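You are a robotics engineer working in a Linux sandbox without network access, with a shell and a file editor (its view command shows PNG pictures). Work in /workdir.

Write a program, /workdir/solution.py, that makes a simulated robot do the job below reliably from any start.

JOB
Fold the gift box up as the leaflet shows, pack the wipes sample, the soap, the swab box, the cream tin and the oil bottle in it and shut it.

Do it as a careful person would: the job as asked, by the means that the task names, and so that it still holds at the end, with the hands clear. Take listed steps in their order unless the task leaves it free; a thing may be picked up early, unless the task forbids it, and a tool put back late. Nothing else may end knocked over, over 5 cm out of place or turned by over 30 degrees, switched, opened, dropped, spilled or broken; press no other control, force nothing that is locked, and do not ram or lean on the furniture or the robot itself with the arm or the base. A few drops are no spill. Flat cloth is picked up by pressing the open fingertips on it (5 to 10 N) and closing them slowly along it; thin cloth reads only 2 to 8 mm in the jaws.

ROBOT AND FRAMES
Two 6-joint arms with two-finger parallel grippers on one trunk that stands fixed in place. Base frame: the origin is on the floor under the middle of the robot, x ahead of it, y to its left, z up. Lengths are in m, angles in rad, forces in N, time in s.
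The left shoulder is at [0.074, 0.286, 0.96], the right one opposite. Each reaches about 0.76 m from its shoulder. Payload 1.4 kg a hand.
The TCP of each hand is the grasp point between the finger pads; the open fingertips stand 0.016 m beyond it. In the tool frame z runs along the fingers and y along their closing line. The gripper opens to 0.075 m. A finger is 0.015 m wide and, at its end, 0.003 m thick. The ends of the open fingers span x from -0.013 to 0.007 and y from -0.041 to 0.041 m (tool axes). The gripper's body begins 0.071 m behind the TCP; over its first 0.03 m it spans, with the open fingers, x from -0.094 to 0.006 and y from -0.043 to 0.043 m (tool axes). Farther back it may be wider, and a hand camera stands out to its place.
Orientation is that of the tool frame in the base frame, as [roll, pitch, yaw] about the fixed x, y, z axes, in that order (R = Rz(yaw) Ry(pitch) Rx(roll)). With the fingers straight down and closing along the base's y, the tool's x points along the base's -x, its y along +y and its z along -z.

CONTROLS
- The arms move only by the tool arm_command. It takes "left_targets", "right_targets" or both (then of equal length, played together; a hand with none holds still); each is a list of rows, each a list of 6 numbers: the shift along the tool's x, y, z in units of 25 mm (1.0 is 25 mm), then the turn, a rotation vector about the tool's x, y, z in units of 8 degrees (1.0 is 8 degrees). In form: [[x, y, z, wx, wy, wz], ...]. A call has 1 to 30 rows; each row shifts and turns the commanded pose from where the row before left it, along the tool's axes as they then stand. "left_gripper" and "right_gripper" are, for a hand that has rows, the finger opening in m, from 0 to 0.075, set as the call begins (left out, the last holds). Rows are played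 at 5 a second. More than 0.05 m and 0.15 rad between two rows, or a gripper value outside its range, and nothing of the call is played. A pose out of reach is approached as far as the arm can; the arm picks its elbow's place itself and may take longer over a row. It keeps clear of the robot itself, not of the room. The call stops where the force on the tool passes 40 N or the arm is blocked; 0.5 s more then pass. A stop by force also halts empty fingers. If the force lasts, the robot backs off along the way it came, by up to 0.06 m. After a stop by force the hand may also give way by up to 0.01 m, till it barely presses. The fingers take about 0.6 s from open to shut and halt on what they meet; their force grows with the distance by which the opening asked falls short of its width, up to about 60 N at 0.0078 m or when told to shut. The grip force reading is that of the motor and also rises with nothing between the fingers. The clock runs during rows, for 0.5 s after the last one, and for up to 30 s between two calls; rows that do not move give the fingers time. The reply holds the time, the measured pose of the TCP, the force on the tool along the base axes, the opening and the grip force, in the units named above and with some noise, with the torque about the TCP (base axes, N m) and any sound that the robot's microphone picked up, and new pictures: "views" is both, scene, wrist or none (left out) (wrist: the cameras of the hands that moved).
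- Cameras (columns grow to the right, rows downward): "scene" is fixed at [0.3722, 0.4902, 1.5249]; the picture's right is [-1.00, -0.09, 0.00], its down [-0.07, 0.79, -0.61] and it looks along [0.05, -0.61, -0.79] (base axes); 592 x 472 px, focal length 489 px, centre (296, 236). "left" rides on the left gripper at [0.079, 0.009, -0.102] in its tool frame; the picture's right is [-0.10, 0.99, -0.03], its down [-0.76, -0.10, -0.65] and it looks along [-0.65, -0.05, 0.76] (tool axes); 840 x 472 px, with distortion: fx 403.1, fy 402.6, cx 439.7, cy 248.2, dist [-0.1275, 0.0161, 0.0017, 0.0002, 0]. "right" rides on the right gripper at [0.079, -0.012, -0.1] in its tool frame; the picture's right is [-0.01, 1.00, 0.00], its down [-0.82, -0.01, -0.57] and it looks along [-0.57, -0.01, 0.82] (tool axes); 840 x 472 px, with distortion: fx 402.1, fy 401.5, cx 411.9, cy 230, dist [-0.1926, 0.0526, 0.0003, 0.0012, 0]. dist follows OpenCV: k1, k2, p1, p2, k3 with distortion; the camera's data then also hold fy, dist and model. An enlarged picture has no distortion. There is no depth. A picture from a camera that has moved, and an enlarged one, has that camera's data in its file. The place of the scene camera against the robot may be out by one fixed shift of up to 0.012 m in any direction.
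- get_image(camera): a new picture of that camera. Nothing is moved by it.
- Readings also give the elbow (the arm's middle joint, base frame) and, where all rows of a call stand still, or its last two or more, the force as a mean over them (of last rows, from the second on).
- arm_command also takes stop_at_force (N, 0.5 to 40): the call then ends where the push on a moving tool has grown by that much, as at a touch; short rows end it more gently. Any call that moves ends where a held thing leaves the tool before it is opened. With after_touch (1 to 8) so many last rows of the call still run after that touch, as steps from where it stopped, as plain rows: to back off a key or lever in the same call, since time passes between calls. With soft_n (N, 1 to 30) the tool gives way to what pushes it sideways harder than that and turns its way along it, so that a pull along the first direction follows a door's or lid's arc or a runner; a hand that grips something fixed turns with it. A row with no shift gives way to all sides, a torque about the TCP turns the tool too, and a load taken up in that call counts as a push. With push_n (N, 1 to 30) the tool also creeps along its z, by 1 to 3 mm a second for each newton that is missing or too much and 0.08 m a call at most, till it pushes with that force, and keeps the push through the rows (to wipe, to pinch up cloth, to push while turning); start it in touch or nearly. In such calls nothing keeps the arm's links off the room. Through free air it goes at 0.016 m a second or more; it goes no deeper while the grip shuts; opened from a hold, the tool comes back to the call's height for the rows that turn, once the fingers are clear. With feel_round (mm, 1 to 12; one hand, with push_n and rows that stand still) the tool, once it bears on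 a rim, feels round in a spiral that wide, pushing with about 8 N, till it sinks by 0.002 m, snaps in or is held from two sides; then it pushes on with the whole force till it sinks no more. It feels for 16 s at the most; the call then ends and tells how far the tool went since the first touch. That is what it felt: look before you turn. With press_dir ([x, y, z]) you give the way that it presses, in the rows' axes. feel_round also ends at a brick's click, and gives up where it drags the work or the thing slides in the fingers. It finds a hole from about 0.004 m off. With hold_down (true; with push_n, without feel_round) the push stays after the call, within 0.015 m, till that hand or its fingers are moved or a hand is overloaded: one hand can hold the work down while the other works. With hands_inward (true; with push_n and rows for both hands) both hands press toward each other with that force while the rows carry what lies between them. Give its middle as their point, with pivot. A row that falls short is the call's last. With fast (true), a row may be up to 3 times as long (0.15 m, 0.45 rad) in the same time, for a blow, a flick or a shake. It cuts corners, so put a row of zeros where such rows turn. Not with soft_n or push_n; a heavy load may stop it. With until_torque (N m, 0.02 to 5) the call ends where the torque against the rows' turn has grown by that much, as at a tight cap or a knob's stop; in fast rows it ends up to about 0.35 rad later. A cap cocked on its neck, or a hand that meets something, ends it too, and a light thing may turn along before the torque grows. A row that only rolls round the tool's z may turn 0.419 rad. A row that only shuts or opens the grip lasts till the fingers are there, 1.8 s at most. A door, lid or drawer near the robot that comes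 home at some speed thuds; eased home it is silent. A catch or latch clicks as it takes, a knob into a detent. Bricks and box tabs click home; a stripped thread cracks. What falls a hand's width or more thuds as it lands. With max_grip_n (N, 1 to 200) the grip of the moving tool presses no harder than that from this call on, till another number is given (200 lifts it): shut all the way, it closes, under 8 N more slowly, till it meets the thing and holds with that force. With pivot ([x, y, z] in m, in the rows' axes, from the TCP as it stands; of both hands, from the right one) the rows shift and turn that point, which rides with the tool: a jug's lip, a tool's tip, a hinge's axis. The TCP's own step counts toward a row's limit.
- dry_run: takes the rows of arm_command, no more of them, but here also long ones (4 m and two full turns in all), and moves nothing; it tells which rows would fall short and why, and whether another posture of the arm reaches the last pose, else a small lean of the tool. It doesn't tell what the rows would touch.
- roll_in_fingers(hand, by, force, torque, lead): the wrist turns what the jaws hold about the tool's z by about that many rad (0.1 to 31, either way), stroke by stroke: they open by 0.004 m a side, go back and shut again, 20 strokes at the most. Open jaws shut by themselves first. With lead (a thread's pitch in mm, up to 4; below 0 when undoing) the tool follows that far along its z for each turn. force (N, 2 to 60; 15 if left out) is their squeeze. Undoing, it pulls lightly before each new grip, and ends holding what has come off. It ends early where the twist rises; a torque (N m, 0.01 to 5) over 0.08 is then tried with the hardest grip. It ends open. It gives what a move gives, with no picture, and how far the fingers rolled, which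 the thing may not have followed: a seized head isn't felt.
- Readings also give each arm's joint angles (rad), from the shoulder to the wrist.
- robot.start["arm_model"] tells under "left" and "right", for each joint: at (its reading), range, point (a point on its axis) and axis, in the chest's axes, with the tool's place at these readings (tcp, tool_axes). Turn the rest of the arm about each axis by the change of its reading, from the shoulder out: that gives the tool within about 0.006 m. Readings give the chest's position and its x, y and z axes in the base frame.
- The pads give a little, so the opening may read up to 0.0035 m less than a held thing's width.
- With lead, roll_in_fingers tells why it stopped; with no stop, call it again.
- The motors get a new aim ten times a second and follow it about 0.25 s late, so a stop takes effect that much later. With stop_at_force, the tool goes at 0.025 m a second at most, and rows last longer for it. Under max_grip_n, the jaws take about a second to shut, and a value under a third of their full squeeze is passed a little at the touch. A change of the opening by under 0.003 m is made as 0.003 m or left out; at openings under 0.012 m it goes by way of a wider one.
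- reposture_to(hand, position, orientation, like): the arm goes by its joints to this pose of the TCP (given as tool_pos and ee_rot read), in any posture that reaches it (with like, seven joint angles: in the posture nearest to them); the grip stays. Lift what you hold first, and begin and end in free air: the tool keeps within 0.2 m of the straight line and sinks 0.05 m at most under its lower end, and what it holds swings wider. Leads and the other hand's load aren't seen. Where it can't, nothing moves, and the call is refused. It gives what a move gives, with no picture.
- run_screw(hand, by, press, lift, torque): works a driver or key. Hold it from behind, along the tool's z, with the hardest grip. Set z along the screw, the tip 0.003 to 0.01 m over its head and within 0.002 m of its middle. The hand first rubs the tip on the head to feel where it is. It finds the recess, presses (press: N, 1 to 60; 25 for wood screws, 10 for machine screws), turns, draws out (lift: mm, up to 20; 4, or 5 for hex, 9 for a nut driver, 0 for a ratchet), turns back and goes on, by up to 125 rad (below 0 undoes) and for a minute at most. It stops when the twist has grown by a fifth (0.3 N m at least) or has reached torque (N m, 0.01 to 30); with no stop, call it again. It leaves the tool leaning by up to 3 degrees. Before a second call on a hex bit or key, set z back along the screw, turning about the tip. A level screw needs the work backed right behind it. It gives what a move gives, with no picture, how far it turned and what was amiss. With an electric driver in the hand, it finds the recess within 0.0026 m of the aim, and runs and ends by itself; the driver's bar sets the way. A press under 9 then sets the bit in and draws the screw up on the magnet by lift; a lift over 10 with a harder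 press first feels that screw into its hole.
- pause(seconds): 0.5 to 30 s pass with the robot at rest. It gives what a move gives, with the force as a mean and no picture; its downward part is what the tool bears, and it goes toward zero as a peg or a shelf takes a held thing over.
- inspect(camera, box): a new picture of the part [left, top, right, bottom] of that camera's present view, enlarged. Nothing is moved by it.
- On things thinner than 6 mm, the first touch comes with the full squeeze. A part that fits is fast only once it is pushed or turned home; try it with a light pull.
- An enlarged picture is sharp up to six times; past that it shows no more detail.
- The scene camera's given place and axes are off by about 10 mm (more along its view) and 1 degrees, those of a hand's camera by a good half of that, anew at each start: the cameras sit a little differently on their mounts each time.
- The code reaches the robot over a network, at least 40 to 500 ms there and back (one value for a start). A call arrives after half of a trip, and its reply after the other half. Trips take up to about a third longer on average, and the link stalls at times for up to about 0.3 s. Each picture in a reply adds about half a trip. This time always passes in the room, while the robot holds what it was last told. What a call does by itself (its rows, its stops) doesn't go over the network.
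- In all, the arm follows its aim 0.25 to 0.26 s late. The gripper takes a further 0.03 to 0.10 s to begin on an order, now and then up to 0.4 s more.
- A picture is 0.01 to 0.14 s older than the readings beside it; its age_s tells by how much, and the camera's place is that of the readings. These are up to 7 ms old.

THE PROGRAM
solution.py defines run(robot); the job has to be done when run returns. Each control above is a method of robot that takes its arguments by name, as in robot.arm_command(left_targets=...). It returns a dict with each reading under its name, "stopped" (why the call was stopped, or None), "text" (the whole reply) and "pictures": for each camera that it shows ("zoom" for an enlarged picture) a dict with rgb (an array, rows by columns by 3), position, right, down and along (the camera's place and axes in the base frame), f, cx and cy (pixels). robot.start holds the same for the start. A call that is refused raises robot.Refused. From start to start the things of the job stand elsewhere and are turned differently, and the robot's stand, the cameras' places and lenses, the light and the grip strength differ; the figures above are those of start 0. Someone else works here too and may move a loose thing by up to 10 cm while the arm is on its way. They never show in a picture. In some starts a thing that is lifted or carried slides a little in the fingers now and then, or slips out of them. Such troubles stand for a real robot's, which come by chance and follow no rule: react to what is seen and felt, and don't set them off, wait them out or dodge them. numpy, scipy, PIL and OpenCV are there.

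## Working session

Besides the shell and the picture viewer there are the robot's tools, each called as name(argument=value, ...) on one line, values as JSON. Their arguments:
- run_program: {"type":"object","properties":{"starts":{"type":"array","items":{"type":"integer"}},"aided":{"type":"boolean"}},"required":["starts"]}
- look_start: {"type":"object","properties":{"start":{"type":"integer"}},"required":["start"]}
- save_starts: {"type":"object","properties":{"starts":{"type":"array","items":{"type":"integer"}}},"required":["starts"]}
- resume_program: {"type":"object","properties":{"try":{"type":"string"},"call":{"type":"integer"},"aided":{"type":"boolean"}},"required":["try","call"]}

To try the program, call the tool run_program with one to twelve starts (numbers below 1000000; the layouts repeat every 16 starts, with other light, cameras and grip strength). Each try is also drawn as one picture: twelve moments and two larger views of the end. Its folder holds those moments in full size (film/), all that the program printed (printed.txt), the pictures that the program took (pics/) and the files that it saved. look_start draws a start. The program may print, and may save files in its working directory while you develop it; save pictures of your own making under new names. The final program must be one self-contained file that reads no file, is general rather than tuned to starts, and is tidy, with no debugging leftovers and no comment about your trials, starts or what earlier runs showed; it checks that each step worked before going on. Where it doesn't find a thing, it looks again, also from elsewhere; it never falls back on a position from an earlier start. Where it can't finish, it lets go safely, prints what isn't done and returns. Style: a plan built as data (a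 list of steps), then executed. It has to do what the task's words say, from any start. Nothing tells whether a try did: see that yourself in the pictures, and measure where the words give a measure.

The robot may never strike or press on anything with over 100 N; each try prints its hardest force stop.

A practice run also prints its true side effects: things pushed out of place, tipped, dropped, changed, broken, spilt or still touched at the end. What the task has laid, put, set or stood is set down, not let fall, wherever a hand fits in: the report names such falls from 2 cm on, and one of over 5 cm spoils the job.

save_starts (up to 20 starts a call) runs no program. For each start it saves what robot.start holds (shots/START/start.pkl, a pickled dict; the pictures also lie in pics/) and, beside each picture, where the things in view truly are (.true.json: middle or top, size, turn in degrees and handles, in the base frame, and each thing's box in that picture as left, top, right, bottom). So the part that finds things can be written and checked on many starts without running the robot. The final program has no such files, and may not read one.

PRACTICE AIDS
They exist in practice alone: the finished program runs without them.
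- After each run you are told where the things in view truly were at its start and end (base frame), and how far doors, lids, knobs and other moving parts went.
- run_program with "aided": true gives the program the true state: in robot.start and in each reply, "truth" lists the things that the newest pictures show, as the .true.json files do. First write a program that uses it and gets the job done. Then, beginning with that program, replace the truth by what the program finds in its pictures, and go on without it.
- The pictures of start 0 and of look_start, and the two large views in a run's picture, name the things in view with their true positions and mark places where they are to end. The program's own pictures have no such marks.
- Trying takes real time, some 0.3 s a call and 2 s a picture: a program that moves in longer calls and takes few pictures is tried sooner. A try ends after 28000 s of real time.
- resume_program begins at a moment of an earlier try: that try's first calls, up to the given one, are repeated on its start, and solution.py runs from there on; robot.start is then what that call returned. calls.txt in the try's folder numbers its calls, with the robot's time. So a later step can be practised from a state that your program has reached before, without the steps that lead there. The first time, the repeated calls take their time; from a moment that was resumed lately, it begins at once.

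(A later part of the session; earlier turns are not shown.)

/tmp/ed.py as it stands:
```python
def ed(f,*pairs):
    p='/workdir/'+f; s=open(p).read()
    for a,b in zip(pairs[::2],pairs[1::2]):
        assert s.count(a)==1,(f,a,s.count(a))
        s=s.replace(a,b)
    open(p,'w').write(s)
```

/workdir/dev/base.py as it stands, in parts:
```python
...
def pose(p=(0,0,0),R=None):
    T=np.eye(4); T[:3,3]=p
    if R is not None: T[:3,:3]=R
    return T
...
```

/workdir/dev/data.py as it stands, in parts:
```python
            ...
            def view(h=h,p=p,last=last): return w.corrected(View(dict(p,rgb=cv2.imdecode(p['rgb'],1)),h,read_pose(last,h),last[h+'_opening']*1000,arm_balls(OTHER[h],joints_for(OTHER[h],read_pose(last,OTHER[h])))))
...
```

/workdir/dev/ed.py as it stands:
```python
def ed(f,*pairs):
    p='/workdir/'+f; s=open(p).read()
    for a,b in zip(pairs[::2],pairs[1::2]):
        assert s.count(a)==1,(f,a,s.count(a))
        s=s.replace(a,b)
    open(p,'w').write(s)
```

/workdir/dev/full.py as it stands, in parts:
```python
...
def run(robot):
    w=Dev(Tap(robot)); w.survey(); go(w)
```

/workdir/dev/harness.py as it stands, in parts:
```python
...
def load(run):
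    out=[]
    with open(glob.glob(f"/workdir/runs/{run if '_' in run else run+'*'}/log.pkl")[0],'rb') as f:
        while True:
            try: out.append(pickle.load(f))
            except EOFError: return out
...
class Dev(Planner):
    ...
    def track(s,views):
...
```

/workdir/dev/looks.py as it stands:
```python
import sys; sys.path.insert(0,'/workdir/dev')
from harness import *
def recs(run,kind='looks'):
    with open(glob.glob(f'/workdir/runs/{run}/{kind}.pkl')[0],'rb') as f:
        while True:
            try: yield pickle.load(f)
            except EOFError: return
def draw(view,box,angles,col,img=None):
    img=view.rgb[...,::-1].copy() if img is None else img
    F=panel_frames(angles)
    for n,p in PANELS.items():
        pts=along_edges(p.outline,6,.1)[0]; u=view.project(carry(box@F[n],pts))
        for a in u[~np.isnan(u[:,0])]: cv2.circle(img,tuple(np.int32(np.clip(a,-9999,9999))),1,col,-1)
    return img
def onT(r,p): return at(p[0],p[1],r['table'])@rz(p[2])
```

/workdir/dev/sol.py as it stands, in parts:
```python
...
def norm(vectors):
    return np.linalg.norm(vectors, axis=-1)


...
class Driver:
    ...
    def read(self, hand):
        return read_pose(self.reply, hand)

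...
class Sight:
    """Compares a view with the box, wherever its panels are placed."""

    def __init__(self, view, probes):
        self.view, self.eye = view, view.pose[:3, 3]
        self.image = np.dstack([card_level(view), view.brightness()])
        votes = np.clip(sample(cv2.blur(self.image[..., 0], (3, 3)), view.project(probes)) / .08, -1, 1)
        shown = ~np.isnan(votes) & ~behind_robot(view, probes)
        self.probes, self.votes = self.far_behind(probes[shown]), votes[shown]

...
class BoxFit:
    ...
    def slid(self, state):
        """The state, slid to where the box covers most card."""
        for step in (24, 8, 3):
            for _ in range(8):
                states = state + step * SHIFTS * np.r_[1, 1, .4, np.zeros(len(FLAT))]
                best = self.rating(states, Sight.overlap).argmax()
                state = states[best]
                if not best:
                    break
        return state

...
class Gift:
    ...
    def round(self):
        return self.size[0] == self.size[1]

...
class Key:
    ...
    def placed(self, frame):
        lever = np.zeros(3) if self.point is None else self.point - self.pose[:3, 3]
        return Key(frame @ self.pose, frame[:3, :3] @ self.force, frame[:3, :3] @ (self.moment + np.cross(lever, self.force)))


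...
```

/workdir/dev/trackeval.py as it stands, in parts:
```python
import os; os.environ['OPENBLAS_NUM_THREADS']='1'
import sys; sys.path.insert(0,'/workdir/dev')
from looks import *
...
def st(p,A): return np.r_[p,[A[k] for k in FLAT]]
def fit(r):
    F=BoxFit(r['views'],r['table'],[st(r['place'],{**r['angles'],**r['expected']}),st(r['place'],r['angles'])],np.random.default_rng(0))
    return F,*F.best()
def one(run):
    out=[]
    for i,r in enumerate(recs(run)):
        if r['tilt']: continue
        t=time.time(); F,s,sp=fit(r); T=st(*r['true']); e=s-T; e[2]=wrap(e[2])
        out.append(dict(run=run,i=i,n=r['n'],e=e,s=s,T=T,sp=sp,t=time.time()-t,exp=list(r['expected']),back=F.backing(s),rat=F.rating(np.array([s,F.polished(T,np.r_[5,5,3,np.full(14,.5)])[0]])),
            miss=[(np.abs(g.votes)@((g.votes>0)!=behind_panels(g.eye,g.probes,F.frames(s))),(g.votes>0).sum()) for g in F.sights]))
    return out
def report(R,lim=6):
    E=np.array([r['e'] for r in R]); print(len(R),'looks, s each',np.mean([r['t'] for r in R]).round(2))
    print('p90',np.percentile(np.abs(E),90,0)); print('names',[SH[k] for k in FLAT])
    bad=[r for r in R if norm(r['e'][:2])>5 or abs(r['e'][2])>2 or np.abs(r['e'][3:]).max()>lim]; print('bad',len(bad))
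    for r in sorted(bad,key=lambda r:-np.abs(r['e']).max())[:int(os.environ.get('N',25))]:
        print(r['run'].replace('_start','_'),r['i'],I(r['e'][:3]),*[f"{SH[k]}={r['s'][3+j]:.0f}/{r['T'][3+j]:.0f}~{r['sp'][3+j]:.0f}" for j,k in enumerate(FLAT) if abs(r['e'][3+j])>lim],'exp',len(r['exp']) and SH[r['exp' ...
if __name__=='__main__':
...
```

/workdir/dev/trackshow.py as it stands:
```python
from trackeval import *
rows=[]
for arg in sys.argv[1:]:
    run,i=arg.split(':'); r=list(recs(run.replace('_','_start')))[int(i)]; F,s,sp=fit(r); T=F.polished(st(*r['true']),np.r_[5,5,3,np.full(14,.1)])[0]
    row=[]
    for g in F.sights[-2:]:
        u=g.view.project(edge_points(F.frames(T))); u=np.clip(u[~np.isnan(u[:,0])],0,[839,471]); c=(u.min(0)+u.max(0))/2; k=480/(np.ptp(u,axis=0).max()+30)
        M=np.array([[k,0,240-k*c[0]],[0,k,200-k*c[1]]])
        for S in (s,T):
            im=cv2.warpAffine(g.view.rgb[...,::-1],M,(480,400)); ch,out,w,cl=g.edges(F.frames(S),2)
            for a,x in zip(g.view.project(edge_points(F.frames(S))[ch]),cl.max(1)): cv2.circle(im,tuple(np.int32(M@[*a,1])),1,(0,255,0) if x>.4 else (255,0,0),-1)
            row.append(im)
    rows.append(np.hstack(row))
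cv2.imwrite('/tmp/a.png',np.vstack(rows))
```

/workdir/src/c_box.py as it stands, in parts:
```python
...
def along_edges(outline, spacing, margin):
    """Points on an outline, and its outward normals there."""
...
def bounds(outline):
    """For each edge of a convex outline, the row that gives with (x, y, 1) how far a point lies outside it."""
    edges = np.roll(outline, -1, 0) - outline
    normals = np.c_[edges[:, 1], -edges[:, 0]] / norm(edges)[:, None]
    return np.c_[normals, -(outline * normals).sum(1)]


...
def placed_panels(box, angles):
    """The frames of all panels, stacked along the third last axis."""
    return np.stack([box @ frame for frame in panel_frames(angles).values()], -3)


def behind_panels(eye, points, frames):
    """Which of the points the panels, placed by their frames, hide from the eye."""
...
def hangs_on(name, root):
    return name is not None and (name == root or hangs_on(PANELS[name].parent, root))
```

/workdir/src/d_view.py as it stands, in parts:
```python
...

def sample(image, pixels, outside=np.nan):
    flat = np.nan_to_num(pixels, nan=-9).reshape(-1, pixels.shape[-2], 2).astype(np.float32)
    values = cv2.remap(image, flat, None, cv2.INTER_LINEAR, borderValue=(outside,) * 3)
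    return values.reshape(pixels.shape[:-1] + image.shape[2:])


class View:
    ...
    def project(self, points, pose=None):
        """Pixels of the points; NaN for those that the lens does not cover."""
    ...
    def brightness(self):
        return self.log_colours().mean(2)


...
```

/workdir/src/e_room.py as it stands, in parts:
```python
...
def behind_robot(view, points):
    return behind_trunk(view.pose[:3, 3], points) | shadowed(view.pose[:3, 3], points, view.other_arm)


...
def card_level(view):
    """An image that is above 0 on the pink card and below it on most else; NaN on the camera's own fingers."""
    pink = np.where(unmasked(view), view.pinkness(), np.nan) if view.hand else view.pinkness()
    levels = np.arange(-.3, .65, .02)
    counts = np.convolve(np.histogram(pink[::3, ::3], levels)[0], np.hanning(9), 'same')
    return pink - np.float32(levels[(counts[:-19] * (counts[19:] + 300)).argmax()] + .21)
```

View /tmp/a.png

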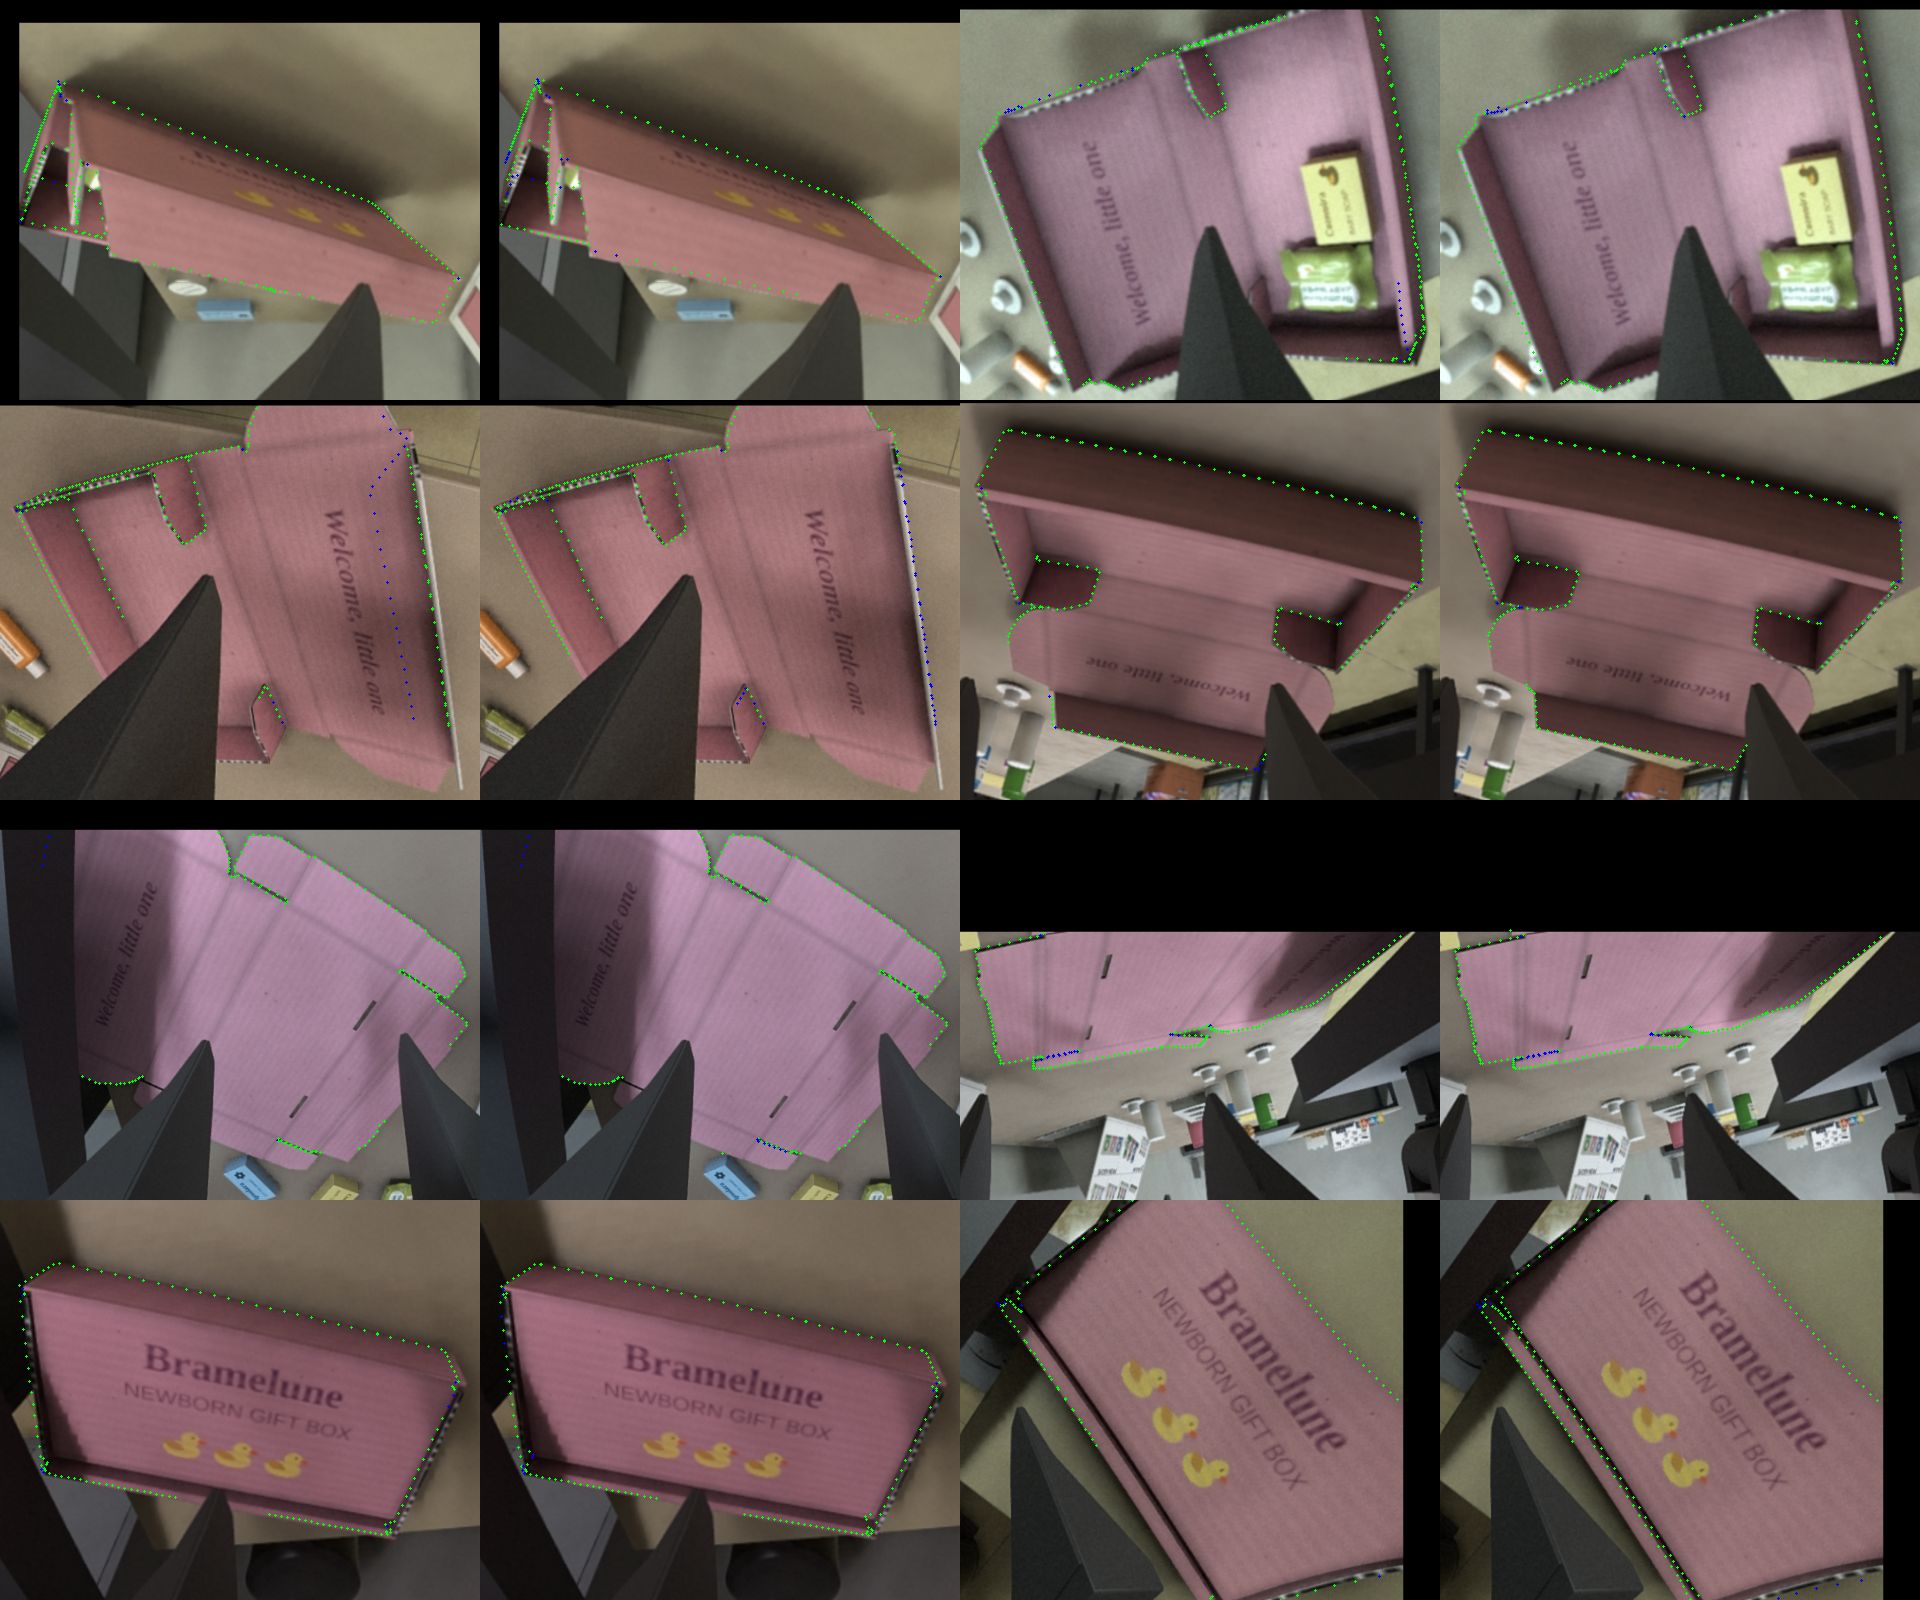

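```bash
cd /workdir && cat > src/ef_track.py <<'E'
# ---------------------------------------------------------------- the folded box in pictures
# A state of the box is its x, y and yaw, then the angles of its panels.

def make_edges():
    """Points along the cut edges and creases: their panel, the panel beyond or else -1, their place and outward normal."""
    columns = []
    for i, (name, panel) in enumerate(PANELS.items()):
        points, normals = along_edges(panel.outline, 9, 2.5)
        beyond = np.full(len(points), -1)
        for j, (key, other) in enumerate(PANELS.items()):
            if other.parent == name or key == panel.parent:
                beyond[((points + normals + [0, 0, 1]) @ bounds(other.outline).T < 0).all(1)] = j
        points[(points[:, 1] < -157) & (np.abs(np.abs(points[:, 0]) - 67) < 17), 1] = BLANK[:, 1].min()
        columns.append([column[beyond < i] for column in (np.full(len(points), i), beyond, points, normals)])
    return [np.concatenate(column) for column in zip(*columns)]


EDGE_PANELS, EDGE_BEYOND, EDGE_POINTS, EDGE_NORMALS = make_edges()


def edge_points(frames):
    own = frames[..., EDGE_PANELS, :3, :]
    return own[..., 0] * EDGE_POINTS[:, :1] + own[..., 1] * EDGE_POINTS[:, 1:2] + own[..., 3]


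@dataclass
class Edges:
    """The edge points in sight. `clarity` tells how clear an edge shows at each of some `steps` across it from the `pixels`."""
    chosen: np.ndarray
    pixels: np.ndarray
    steps: np.ndarray
    weights: np.ndarray
    clarity: np.ndarray

    @property
    def cut(self):
        return EDGE_BEYOND[self.chosen] < 0

    @property
    def backing(self):
        return np.clip(self.clarity.max(1) / .35 - 1.1, -1, 1)


class Sight:
    """Compares a view with the box, wherever its panels are placed."""

    def __init__(self, view, probes):
        self.view, self.eye, self.shift = view, view.pose[:3, 3], np.zeros(2)
        self.image = np.dstack([card_level(view), view.brightness()])
        votes = np.clip(sample(cv2.blur(self.image[..., 0], (3, 3)), view.project(probes)) / .08, -1, 1)
        shown = ~np.isnan(votes) & ~behind_robot(view, probes)
        self.probes, self.votes = self.eye + 9 * (probes[shown] - self.eye), votes[shown]

    def overlap(self, frames):
        return self.votes @ behind_panels(self.eye, self.probes, frames)

    def edges(self, frames, reach):
        points = edge_points(frames)
        chosen = np.flatnonzero(~behind_panels(self.eye, points, frames) & ~behind_robot(self.view, points))
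        points, own, cut = points[chosen], frames[EDGE_PANELS[chosen], :3], EDGE_BEYOND[chosen] < 0
        normals = (own[..., :3] * EDGE_NORMALS[chosen, None]).sum(2)
        ups, distances = np.array([own[..., 2], frames[EDGE_BEYOND[chosen], :3, 2] * ~cut[:, None]]), norm(self.eye - points)
        facing = ((self.eye - points) * ups).sum(2) / distances
        rounding = facing[0] * facing[1] < 0
        face_shown = np.clip((np.abs(facing[0]) - .07) / .1, ~cut, 1)
        cut_shown = np.clip(((self.eye - points) * normals).sum(1) / distances / .3 - 1, 0, cut)
        points = points + HALF_BOARD * (np.sign(facing)[..., None] * ups).sum(0) * np.where(cut, 1, .8 * ~rounding)[:, None]
        pixels, ahead = self.view.project(np.array([points, points + np.cross(ups[0], normals)]))
        lengths, scales = norm(ahead - pixels), self.view.focal[0] / distances
        out = (ahead - pixels)[:, ::-1] * [-1, 1] * (np.sign(facing[0]) / lengths)[:, None]
        pixels, steps = pixels + self.shift + out * (HALF_BOARD * scales * rounding)[:, None], out * np.maximum(.7 * scales, 1)[:, None]
        card, light = sample(self.image, pixels[:, None] + steps[:, None] * np.arange(-reach - 2, reach + 3)[:, None]).T
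        drop, change = card[:-4] + card[1:-3] - card[3:-1] - card[4:], np.abs(light[1:-3] - light[3:-1])
        on_card = np.clip(np.minimum(card[:-4], card[4:]) / .1, 0, 1)
        clarity = (np.maximum(drop, drop * (face_shown - 1)) / .5 + np.minimum(change / .25, .8) * on_card * (1 - .5 * cut_shown)).T
        weights = np.minimum(lengths, 1.3) * np.maximum(face_shown, .6 * cut_shown)
        good = ~np.isnan(clarity).any(1) & ((ups[0] * ups[1]).sum(1) < cos(25))
        return Edges(*(column[good] for column in (chosen, pixels, steps, weights, clarity)))

    def match(self, frames):
        """Grows with the card that is covered and the edges that are met, each once; edges that are missing lower it."""
        edges = self.edges(frames, 2)
        gains = edges.weights * edges.backing
        patches = np.int32((edges.pixels + edges.steps * (edges.clarity.argmax(1)[:, None] - 2)) // 12 @ [1, 100])
        return (.3 * self.overlap(frames) + np.minimum(np.bincount(patches, np.maximum(gains, 0)), 1).sum()
                + np.minimum(gains, 0) @ np.where(edges.cut, 1, .3))


SHIFTS = np.pad(sorted(product((0, -1, 1), (0, -1, 1), (0, -.4, .4)), key=norm), ((0, 0), (0, len(FLAT))))
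KIN = np.array([[any(hangs_on(name, root) and hangs_on(other, root) for root in FLAT) for name in FLAT] for other in FLAT])


class BoxFit:
    """Seeks the state of the box that agrees with some views, beginning at likely ones, of which the first is the likeliest."""

    def __init__(self, views, table, likely, chance):
        self.table, self.likely = table, np.array(likely)
        self.worked = np.ptp(self.likely, axis=0)[3:] > 0
        self.spreads = np.r_[20, 20, 10, np.select([self.worked, KIN @ self.worked], [6, 2.5], .8)]
        probes = chance.normal(chance.choice(edge_points(self.frames(self.likely)).reshape(-1, 3), 2500), 35)
        self.sights = [Sight(view, probes) for view in views]

    def frames(self, states):
        x, y, yaw, *angles = np.moveaxis(states, -1, 0)
        return placed_panels(at(x, y, self.table) @ rz(yaw), dict(zip(FLAT, angles)))

    def surprise(self, states):
        return np.abs(states - np.clip(states, self.likely.min(0), self.likely.max(0)))[..., 3:]

    def rating(self, states, measure=Sight.match):
        doubt = np.minimum(self.surprise(states), 15) @ self.spreads[3:] ** -.7 + np.abs(states - self.likely[0])[:, 3:].sum(1) / 20
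        return [sum(measure(sight, frames) for sight in self.sights) for frames in self.frames(states)] - doubt

    def slid(self, state):
        """The state, slid to where the box covers most card."""
        for step in (24, 8, 3):
            for _ in range(8):
                best = self.rating(state + step * SHIFTS, Sight.overlap).argmax()
                state = state + step * SHIFTS[best]
                if not best:
                    break
        return state

    def swung(self, state, index):
        """The state with one of its angles at its best."""
        states = np.tile(state, (47, 1))
        states[:, index] = (state[index] + 2) % 3 - 2 + 3 * np.arange(len(states))
        return states[self.rating(states).argmax()]

    def polished(self, state):
        """The state whose edges lie best on those seen, and the spreads that are left. Each view may shift a little."""
        start, count, views = state, len(state), len(self.sights)
        stiffness = np.r_[self.spreads + np.r_[0, 0, 0, self.surprise(state) / 4], [1.2] * 2 * views] ** -2.
        for sight in self.sights:
            sight.shift = np.zeros(2)
        for reach in (8, 5, 3):
            frames = self.frames(state + .1 * np.eye(count + 1, count, -1))
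            points, across, columns = edge_points(frames), np.arange(-reach, reach + 1), []
            for sight, own in zip(self.sights, np.eye(views)):
                edges = sight.edges(frames[0], reach)
                peak = (edges.clarity * (1 - .4 * (across / reach) ** 2)).argmax(1)
                around = edges.clarity ** 2 * (np.abs(across - across[peak, None]) < 2) + 1e-9
                out = edges.steps / norm(edges.steps)[:, None] ** 2
                moved = (sight.view.project(points[:, edges.chosen]) * out).sum(-1)
                columns.append((np.c_[np.nan_to_num(10 * (moved[1:] - moved[0]).T), np.kron(own, out)], around @ across / around.sum(1),
                                edges.weights * np.clip(edges.clarity.max(1) - .3, 0, .7)))
            rows, offsets, weights = map(np.concatenate, zip(*columns))
            change, back = np.zeros(len(stiffness)), np.concatenate([start - state, *(-sight.shift for sight in self.sights)])
            for scale in reach / np.arange(1, 5):
                weighted = rows.T * weights / (1 + ((offsets - rows @ change) / scale) ** 2) / 3
                covariance = inv(weighted @ rows + np.diag(stiffness))
                change = covariance @ (weighted @ offsets + stiffness * back)
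            state = state + change[:count]
            for sight, shift in zip(self.sights, change[count:].reshape(-1, 2)):
                sight.shift += shift
        return state, np.sqrt(np.diag(covariance)[:count])

    def doubtful(self, state):
        """The panels whose cut edges are partly not to be seen where they should be."""
        balance = sum(np.bincount(EDGE_PANELS[edges.chosen], edges.weights * edges.cut * (edges.backing - .3), len(PANELS))
                      for edges in (sight.edges(self.frames(state), 2) for sight in self.sights))
        return [name for name, value in zip(PANELS, balance) if value < -2]

    def mismatch(self, state):
        """The share of the card in sight by which the box and the views differ."""
        covered = np.concatenate([behind_panels(sight.eye, sight.probes, self.frames(state)) for sight in self.sights])
        card = np.concatenate([sight.votes > 0 for sight in self.sights])
        return (covered != card).sum() / (covered.sum() + 1)

    def settled(self, state):
        """The rating, the state and its spreads, once no panel swings to a better angle."""
        state, spreads = self.polished(self.slid(state))
        for _ in range(3):
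            former, doubtful = state, self.doubtful(state)
            for i, name in enumerate(FLAT):
                if self.worked[i] or any(hangs_on(other, name) for other in doubtful):
                    state = self.swung(state, 3 + i)
            state, spreads = self.polished(self.slid(state) if np.abs(state - former).max() > 10 else state)
            if np.abs(state - former).max() < 3:
                break
        return self.rating(state[None])[0], state, spreads

    def best(self):
        return max(map(self.settled, np.unique(self.likely, axis=0)), key=lambda found: found[0])[1:]
E
python - <<'E'
import sys; sys.path.insert(0,'/workdir/dev')
from ed import ed
s=open('/workdir/dev/trackeval.py').read()
a=s.index("back=F.backing"); b=s.index("    return out")
s=s[:a]+"doubt=F.doubtful(s),miss=F.mismatch(s),sur=F.surprise(s).max(),rat=[F.rating(s[None])[0],F.rating(near(F,T)[None])[0]]))\n"+s[b:]
s=s.replace("def one(","def near(F,T):\n    sp=F.spreads; F.spreads=np.r_[5,5,3,np.full(14,.5)]; T=F.polished(T)[0]; F.spreads=sp; return T\ndef one(").replace("round(r['rat'][0]-r['rat'][1]))","round(r['rat'][0]-r['rat'][1]),'miss',round(r['miss'],2),'sur',round(r['sur']),*map(lambda k:SH.get(k,k),r['doubt']))")
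open('/workdir/dev/trackeval.py','w').write(s)
ed('dev/trackshow.py',"F.polished(st(*r['true']),np.r_[5,5,3,np.full(14,.1)])[0]","near(F,st(*r['true']))","ch,out,w,cl=g.edges","e=g.edges","g.view.project(edge_points(F.frames(S))[ch]),cl.max(1)","e.pixels,e.clarity.max(1)")
ed('src/d_view.py',"def sample(image, pixels, outside=np.nan):\n","def sample(image, pixels, outside=np.nan):\n    if not pixels.size:\n        return np.zeros(pixels.shape[:-1] + image.shape[2:])\n")
E
dev/build; time N=16 python dev/trackeval.py 074_start15 071_start2 071_start4 071_start14
```

```text
184 looks, s each 0.75
p90 [2.3 2.  0.4 1.3 0.9 1.3 0.8 1.  1.  1.5 0.9 0.9 0.8 1.4 0.7 0.9 0.7]
names ['fw', 'wt', 'iw', 'bw', 'lid', 'flap', 'ls', 'lfe', 'lbe', 'lw', 'rs', 'rfe', 'rbe', 'rw']
bad 10
071_2 46 [-3,-2,0] flap=59/84~1 exp bw gain 8 miss 0.06 sur 3
074_15 50 [-5,2,0] flap=66/84~1 exp bw gain -4 miss 0.07 sur 4 fw bw
071_14 43 [-2,-2,0] flap=68/84~2 exp bw gain 3 miss 0.05 sur 5
071_2 24 [0,0,0] wt=62/49~4 iw=-0/14~4 exp fw gain 7 miss 0.02 sur 2
071_2 45 [0,-6,0] fw=97/89~1 wt=76/84~1 bw=40/47~2 lid=9/1~3 exp bw gain -76 miss 0.09 sur 8 flap rbe
071_2 21 [-2,1,0] ls=79/70~1 exp fw gain 10 miss 0.03 sur 12
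074_15 29 [0,0,0] iw=-0/8~4 exp fw gain -7 miss 0.07 sur 5
071_2 26 [-2,1,0] iw=16/24~4 exp fw gain -19 miss 0.05 sur 1
074_15 33 [-2,2,0] flap=70/63~1 exp flap gain -11 miss 0.02 sur 7
074_15 5 [-3,5,0] exp rs gain -2 miss 0.02 sur 1
real	1m14.618s
user	2m24.798s
sys	0m0.835s
```

```bash
cd /workdir && python - <<'E'
import sys; sys.path.insert(0,'/workdir/dev')
from ed import ed
ed('dev/trackeval.py',"        if r['tilt']: continue\n","        if r['tilt']>3: break\n        if out: r['angles']=dict(zip(FLAT,out[-1]['s'][3:]))\n")
ed('dev/trackshow.py',"; F,s,sp=fit(r)","\n    for q in pickle.load(open('/tmp/track.pkl','rb')):\n        if q['run']==run.replace('_','_start') and q['i']==int(i)-1: r['angles']=dict(zip(FLAT,q['s'][3:]))\n    F,s,sp=fit(r)")
E
time N=40 python dev/trackeval.py '069*' '071*' '074*'
```

```text
multiprocessing.pool.RemoteTraceback: 
"""
Traceback (most recent call last):
  File "/workdir/dev/trackeval.py", line 16, in one
    t=time.time(); F,s,sp=fit(r); T=st(*r['true']); e=s-T; e[2]=wrap(e[2])
                          ~~~^^^
  File "/workdir/dev/trackeval.py", line 8, in fit
    return F,*F.best()
              ~~~~~~^^
  File "/workdir/dev/sol.py", line 990, in best
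    return max(map(self.settled, np.unique(self.likely, axis=0)), key=lambda found: found[0])[1:]
           ~~~^^^^^^^^^^^^^^^^^^^^^^^^^^^^^^^^^^^^^^^^^^^^^^^^^^^^^^^^^^^^^^^^^^^^^^^^^^^^^^^
  File "/workdir/dev/sol.py", line 983, in settled
    state = self.swung(state, 3 + i)
  File "/workdir/dev/sol.py", line 934, in swung
    return states[self.rating(states).argmax()]
                  ~~~~~~~~~~~^^^^^^^^
  File "/workdir/dev/sol.py", line 918, in rating
    return [sum(measure(sight, frames) for sight in self.sights) for frames in self.frames(states)] - doubt
            ~~~^^^^^^^^^^^^^^^^^^^^^^^^^^^^^^^^^^^^^^^^^^^^^^^^^
  File "/workdir/dev/sol.py", line 918, in <genexpr>
    return [sum(measure(sight, frames) for sight in self.sights) for frames in self.frames(states)] - doubt
                ~~~~~~~^^^^^^^^^^^^^^^
  File "/workdir/dev/sol.py", line 891, in match
    return (.3 * self.overlap(frames) + np.minimum(np.bincount(patches, np.maximum(gains, 0)), 1).sum()
                                                   ~~~~~~~~~~~^^^^^^^^^^^^^^^^^^^^^^^^^^^^^^^
ValueError: 'list' argument must have no negative elements
"""

The above exception was the direct cause of the following exception:

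Traceback (most recent call last):
  File "/workdir/dev/trackeval.py", line 28, in <module>
    R=sum(Pool(2).map(one,runs,1),[]); pickle.dump(R,open('/tmp/track.pkl','wb')); report(R)
          ~~~~~~~~~~~^^^^^^^^^^^^
ValueError: 'list' argument must have no negative elements

real	5m27.504s
user	10m10.901s
sys	0m3.114s
```

```bash
cd /workdir && python - <<'E'
import sys; sys.path.insert(0,'/workdir/dev')
from ed import ed
ed('src/ef_track.py',"np.int32((edges.pixels + edges.steps","np.int32(np.abs(edges.pixels + edges.steps")
E
dev/build; time N=45 python dev/trackeval.py '069*' '071*' '074*'
```

```text
665 looks, s each 0.92
p90 [2.9 2.6 0.5 1.7 7.5 7.8 1.9 2.2 1.2 1.9 1.9 1.6 1.1 2.2 1.6 1.7 1.2]
names ['fw', 'wt', 'iw', 'bw', 'lid', 'flap', 'ls', 'lfe', 'lbe', 'lw', 'rs', 'rfe', 'rbe', 'rw']
bad 166
074_8 31 [441,386,-35] fw=89/53~1 wt=89/59~1 iw=89/1~1 bw=133/-0~2 ls=89/79~1 rs=89/61~1 exp 0 gain 1192 miss 4.0 sur 56 floor fw wt bw lid flap ls lbe lw rs rbe rw
074_8 28 [-350,417,87] fw=89/53~6 wt=89/59~6 iw=89/1~6 ls=89/79~6 rs=89/61~6 exp fw gain 584 miss 29.0 sur 0
069_8 12 [-369,347,134] exp 0 gain 900 miss 1.44 sur 0 fw iw ls lfe
069_8 13 [351,178,42] bw=138/-1~35 ls=117/78~12 lfe=93/10~6 exp lfe gain 1099 miss 29.0 sur 138 rbe
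069_8 15 [283,210,73] bw=138/-1~1 ls=117/78~1 lfe=93/10~1 exp lfe gain 956 miss 2.41 sur 6 floor fw bw lid ls lw rs rfe rbe
069_8 18 [265,-280,34] bw=138/-1~1 ls=117/78~1 lfe=93/10~1 exp lfe gain 1206 miss 17.0 sur 0
074_8 29 [277,-12,-51] fw=89/53~1 wt=89/59~1 iw=89/1~1 bw=77/-0~20 ls=89/79~1 rs=89/61~1 exp 0 gain 1326 miss 2.0 sur 78 fw
074_8 35 [-57,-276,-61] fw=89/53~1 wt=89/59~1 iw=89/1~1 bw=135/-0~1 ls=89/79~1 rs=89/61~1 exp 0 gain 1388 miss 1.38 sur 0 rs rbe rw
074_8 34 [263,262,-14] fw=89/53~1 wt=89/59~1 iw=89/1~1 bw=135/-0~1 ls=89/79~1 rs=89/61~1 exp fw gain 1332 miss 1.22 sur 3 fw wt bw flap ls lbe lw rs rbe rw
074_8 30 [259,243,-22] fw=89/53~1 wt=89/59~1 iw=89/1~1 bw=77/-0~1 ls=89/79~1 rs=89/61~1 exp fw gain 1107 miss 2.45 sur 0 fw ls lbe
074_8 36 [-232,257,-74] fw=89/53~6 wt=89/59~2 iw=89/1~2 bw=135/-0~1 ls=89/79~1 rs=89/61~1 exp fw gain 1274 miss 1.13 sur 0 fw bw ls lbe rs rw
069_8 14 [-224,-240,-61] bw=138/-1~1 ls=117/78~1 lfe=93/10~1 exp lfe gain 1077 miss 6.0 sur 0 bw ls lbe lw rbe
069_8 17 [-215,-222,-56] bw=138/-1~1 ls=117/78~1 lfe=93/10~1 exp lfe gain 1295 miss 35.5 sur 0 bw rbe
069_8 16 [192,-192,38] bw=138/-1~1 ls=117/78~1 lfe=93/10~1 exp lfe gain 1166 miss 27.0 sur 0 rbe
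074_8 33 [-168,-192,-10] fw=89/53~1 wt=89/59~1 iw=89/1~1 bw=133/-0~1 ls=89/79~1 rs=89/61~1 exp 0 gain 1454 miss 2.0 sur 0
074_8 32 [-168,-168,0] fw=89/53~6 wt=89/59~6 iw=89/1~2 bw=133/-0~1 ls=89/79~1 rs=89/61~6 exp fw gain 1348 miss 16.0 sur 0
071_1 10 [41,-55,139] ls=1/28~3 lbe=13/3~3 exp ls gain -463 miss 0.17 sur 4 floor fw wt iw bw ls lfe lbe lw rs rfe rbe rw
074_12 23 [0,1,0] wt=76/34~5 iw=28/72~6 exp fw gain 7 miss 0.02 sur 61
074_6 25 [-1,0,0] wt=39/1~5 iw=10/48~6 exp fw gain 13 miss 0.04 sur 25
074_6 29 [-2,0,0] wt=30/1~4 iw=10/48~5 exp fw gain -41 miss 0.02 sur 4
074_6 26 [-1,-4,0] wt=36/1~4 iw=11/48~5 exp fw gain -31 miss 0.03 sur 3
074_6 28 [-1,-1,0] wt=34/1~4 iw=14/48~4 exp fw gain -8 miss 0.03 sur 3
074_6 27 [-2,0,0] wt=34/1~4 iw=14/48~5 exp fw gain 3 miss 0.02 sur 9
074_6 30 [-2,-2,0] wt=30/1~3 iw=21/48~4 exp fw gain -18 miss 0.03 sur 6
074_12 24 [0,1,0] wt=59/32~3 iw=47/72~4 rfe=94/88~1 exp fw gain -1 miss 0.03 sur 17
071_2 26 [-2,1,0] wt=76/51~4 iw=-1/24~4 exp fw gain -6 miss 0.04 sur 1
071_2 46 [-3,-2,0] flap=59/84~1 exp bw gain 20 miss 0.06 sur 3
074_0 29 [-1,0,0] wt=26/2~4 iw=33/52~4 exp fw gain 12 miss 0.04 sur 14
074_12 22 [1,2,0] wt=11/34~4 iw=93/72~4 exp fw gain 0 miss 0.02 sur 4
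074_0 30 [1,2,0] wt=24/1~1 iw=32/52~1 exp 0 gain 52 miss 0.04 sur 15
074_12 25 [0,0,0] wt=56/34~3 iw=52/72~3 exp fw gain 21 miss 0.02 sur 3
071_1 51 [0,0,0] wt=92/86~1 iw=87/93~1 flap=70/92~1 rw=96/109~2 exp bw gain 13 miss 0.05 sur 1
074_6 31 [-1,-2,0] wt=22/1~3 iw=32/48~3 exp fw gain 14 miss 0.03 sur 8
074_0 24 [0,0,0] wt=22/2~4 iw=33/52~4 exp fw gain 9 miss 0.04 sur 13
074_3 35 [-2,-1,0] wt=20/2~4 iw=30/50~4 exp fw gain 0 miss 0.03 sur 14
074_0 25 [0,2,0] wt=21/1~1 iw=32/52~1 exp 0 gain 35 miss 0.03 sur 15
074_3 36 [-2,0,0] wt=20/1~1 iw=30/50~1 exp 0 gain 38 miss 0.02 sur 15
074_0 32 [0,1,0] wt=21/1~1 iw=35/52~1 exp 0 gain 56 miss 0.04 sur 14
074_0 31 [-2,1,0] wt=20/2~4 iw=34/52~4 exp fw gain 8 miss 0.04 sur 13
069_11 46 [0,0,-1] wt=89/80~1 flap=65/84~2 exp bw gain 43 miss 0.07 sur 3
074_6 32 [-2,-3,0] wt=20/1~4 iw=34/48~4 exp fw gain 10 miss 0.04 sur 3
074_15 50 [-3,3,0] wt=91/84~1 iw=88/95~1 flap=65/84~1 exp bw gain 36 miss 0.06 sur 3
074_0 34 [-3,0,0] wt=19/2~1 iw=36/52~1 rs=64/79~1 rbe=96/90~1 exp 0 gain 65 miss 0.04 sur 1
074_0 33 [-3,1,0] wt=19/2~4 iw=35/52~4 exp fw gain 1 miss 0.03 sur 17 fw wt
074_3 33 [-1,0,0] wt=18/2~5 iw=33/50~5 exp fw gain 0 miss 0.04 sur 15 floor
real	5m29.986s
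user	10m19.412s
sys	0m2.990s
```

```bash
cd /workdir && python - <<'E'
import sys; sys.path.insert(0,'/workdir/dev')
from ed import ed
ed('dev/trackeval.py',"def report(R,lim=6):\n","""def report(R,lim=6):
    R=[r for r in R if r['i']<{'074_start8':28,'069_start8':12}.get(r['run'],99)]
    for r in R:
        r['e'][5]+=r['e'][4]; r['e'][4]=0
        if r['T'][7]>80: r['e'][[8,12,16]]=0
""")
from trackeval import *
R=pickle.load(open('/tmp/track.pkl','rb')); os.environ['N']='32'; report(R)
print(np.percentile([r['miss'] for r in R],[50,90,95,97])*100)
E
```

```text
649 looks, s each 0.91
p90 [2.6 2.4 0.5 1.6 0.  2.6 1.7 2.2 1.1 1.7 1.9 1.5 1.1 2.  1.5 1.7 1.1]
names ['fw', 'wt', 'iw', 'bw', 'lid', 'flap', 'ls', 'lfe', 'lbe', 'lw', 'rs', 'rfe', 'rbe', 'rw']
bad 31
071_1 10 [41,-55,139] ls=1/28~3 lbe=13/3~3 exp ls gain -463 miss 0.17 sur 4 floor fw wt iw bw ls lfe lbe lw rs rfe rbe rw
074_0 34 [-3,0,0] rs=64/79~1 rbe=96/90~1 exp 0 gain 65 miss 0.04 sur 1
071_9 27 [-3,-2,0] iw=-3/1~2 lbe=88/76~1 exp fw gain 29 miss 0.04 sur 2 lbe lw
071_9 28 [-1,-4,0] lbe=88/76~1 exp fw gain 22 miss 0.05 sur 3 ls lfe lbe
071_9 29 [-3,-2,0] lbe=88/76~1 exp fw gain 19 miss 0.05 sur 2 lbe
071_9 30 [-3,-2,0] lbe=88/76~1 exp fw gain 15 miss 0.03 sur 3 lfe lbe lw
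071_9 31 [-3,-3,0] iw=-2/1~2 lbe=88/76~1 exp fw gain 19 miss 0.04 sur 2 lbe
071_9 32 [-5,-4,1] lbe=88/76~1 exp fw gain 20 miss 0.05 sur 3 lbe
071_9 33 [-1,-3,1] lbe=88/76~1 exp fw gain 18 miss 0.04 sur 2
071_13 22 [0,2,0] iw=3/0~3 exp fw gain 11 miss 0.05 sur 13
074_6 15 [10,0,1] rbe=99/93~1 exp 0 gain 50 miss 0.07 sur 3 bw rw
074_6 29 [-2,0,0] iw=10/48~5 exp fw gain -41 miss 0.02 sur 4
071_2 21 [-2,0,0] ls=79/70~1 exp fw gain 14 miss 0.03 sur 12
071_13 21 [-3,1,0] rs=78/70~1 exp fw gain 3 miss 0.04 sur 13
071_2 45 [1,1,0] lid=8/1~2 exp bw gain 20 miss 0.08 sur 14
071_2 19 [-3,-1,0] lfe=96/89~1 exp fw gain -1 miss 0.03 sur 2 floor
074_15 33 [-2,2,0] flap=70/63~1 exp flap gain 5 miss 0.03 sur 7
071_13 26 [-2,1,0] iw=0/-0~2 exp fw gain 14 miss 0.04 sur 2
074_6 14 [7,1,1] exp 0 gain -7 miss 0.06 sur 6 rbe rw
074_6 18 [6,-2,1] ls=72/78~1 exp fw gain 165 miss 0.06 sur 7
074_15 34 [1,1,0] flap=69/63~1 exp 0 gain 20 miss 0.04 sur 1
074_12 24 [0,1,0] rfe=94/88~1 exp fw gain -1 miss 0.03 sur 17
074_5 3 [0,3,0] rs=20/26~1 exp rs gain 8 miss 0.03 sur 1
071_7 25 [-3,0,0] iw=3/0~2 exp fw gain 7 miss 0.04 sur 0
071_10 3 [-6,-2,0] exp 0 gain 67 miss 0.05 sur 2
071_13 11 [-5,0,0] exp 0 gain 5 miss 0.03 sur 1
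071_9 26 [-4,-3,0] exp fw gain 20 miss 0.07 sur 2
074_15 5 [-3,5,0] exp rs gain 3 miss 0.02 sur 1
069_11 8 [-3,5,-1] exp ls gain 8 miss 0.05 sur 3 ls lfe
071_1 18 [-2,5,0] exp rfe gain 3 miss 0.03 sur 2
074_6 10 [5,-2,0] exp lbe gain 2 miss 0.06 sur 4
[ 3.5 11.5 20.  26.1]
```

```bash
cd /workdir/dev && python - <<'E'
from trackeval import *
R=pickle.load(open('/tmp/track.pkl','rb'))
R=[r for r in R if r['i']<{'074_start8':28,'069_start8':12}.get(r['run'],99)]
print([(r['run'].replace('_start','_')+':%d'%r['i'],round(float(r['miss']),2)) for r in sorted(R,key=lambda r:-r['miss'])[:24]])
E
python trackshow.py 074_6:15 $(python -c "
import pickle
R=pickle.load(open('/tmp/track.pkl','rb'))
R=[r for r in R if r['i']<{'074_start8':28,'069_start8':12}.get(r['run'],99)]
seen=set();o=[]
for r in sorted(R,key=lambda r:-r['miss']):
    if r['run'] not in seen: seen.add(r['run']); o.append(r['run'].replace('_start','_')+':%d'%r['i'])
print(*o[:3])"); python -c "
import cv2; a=cv2.imread('/tmp/a.png'); import numpy as np; cv2.imwrite('/tmp/a.png',np.hstack([a[:,:480],a[:,960:1440]]))"
```

```text
[('069_11:40', 0.3), ('074_15:48', 0.27), ('071_4:41', 0.27), ('071_2:44', 0.26), ('069_11:41', 0.26), ('069_11:43', 0.26), ('071_14:42', 0.26), ('069_11:45', 0.26), ('069_11:39', 0.24), ('071_2:42', 0.24), ('071_1:48', 0.23), ('071_2:43', 0.23), ('069_11:42', 0.22), ('071_14:40', 0.22), ('071_1:49', 0.21), ('071_14:41', 0.2), ('069_11:38', 0.2), ('071_14:39', 0.2), ('071_10:47', 0.2), ('071_1:46', 0.19), ('071_10:44', 0.19), ('074_15:47', 0.19), ('071_1:47', 0.19), ('071_10:46', 0.18)]
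```

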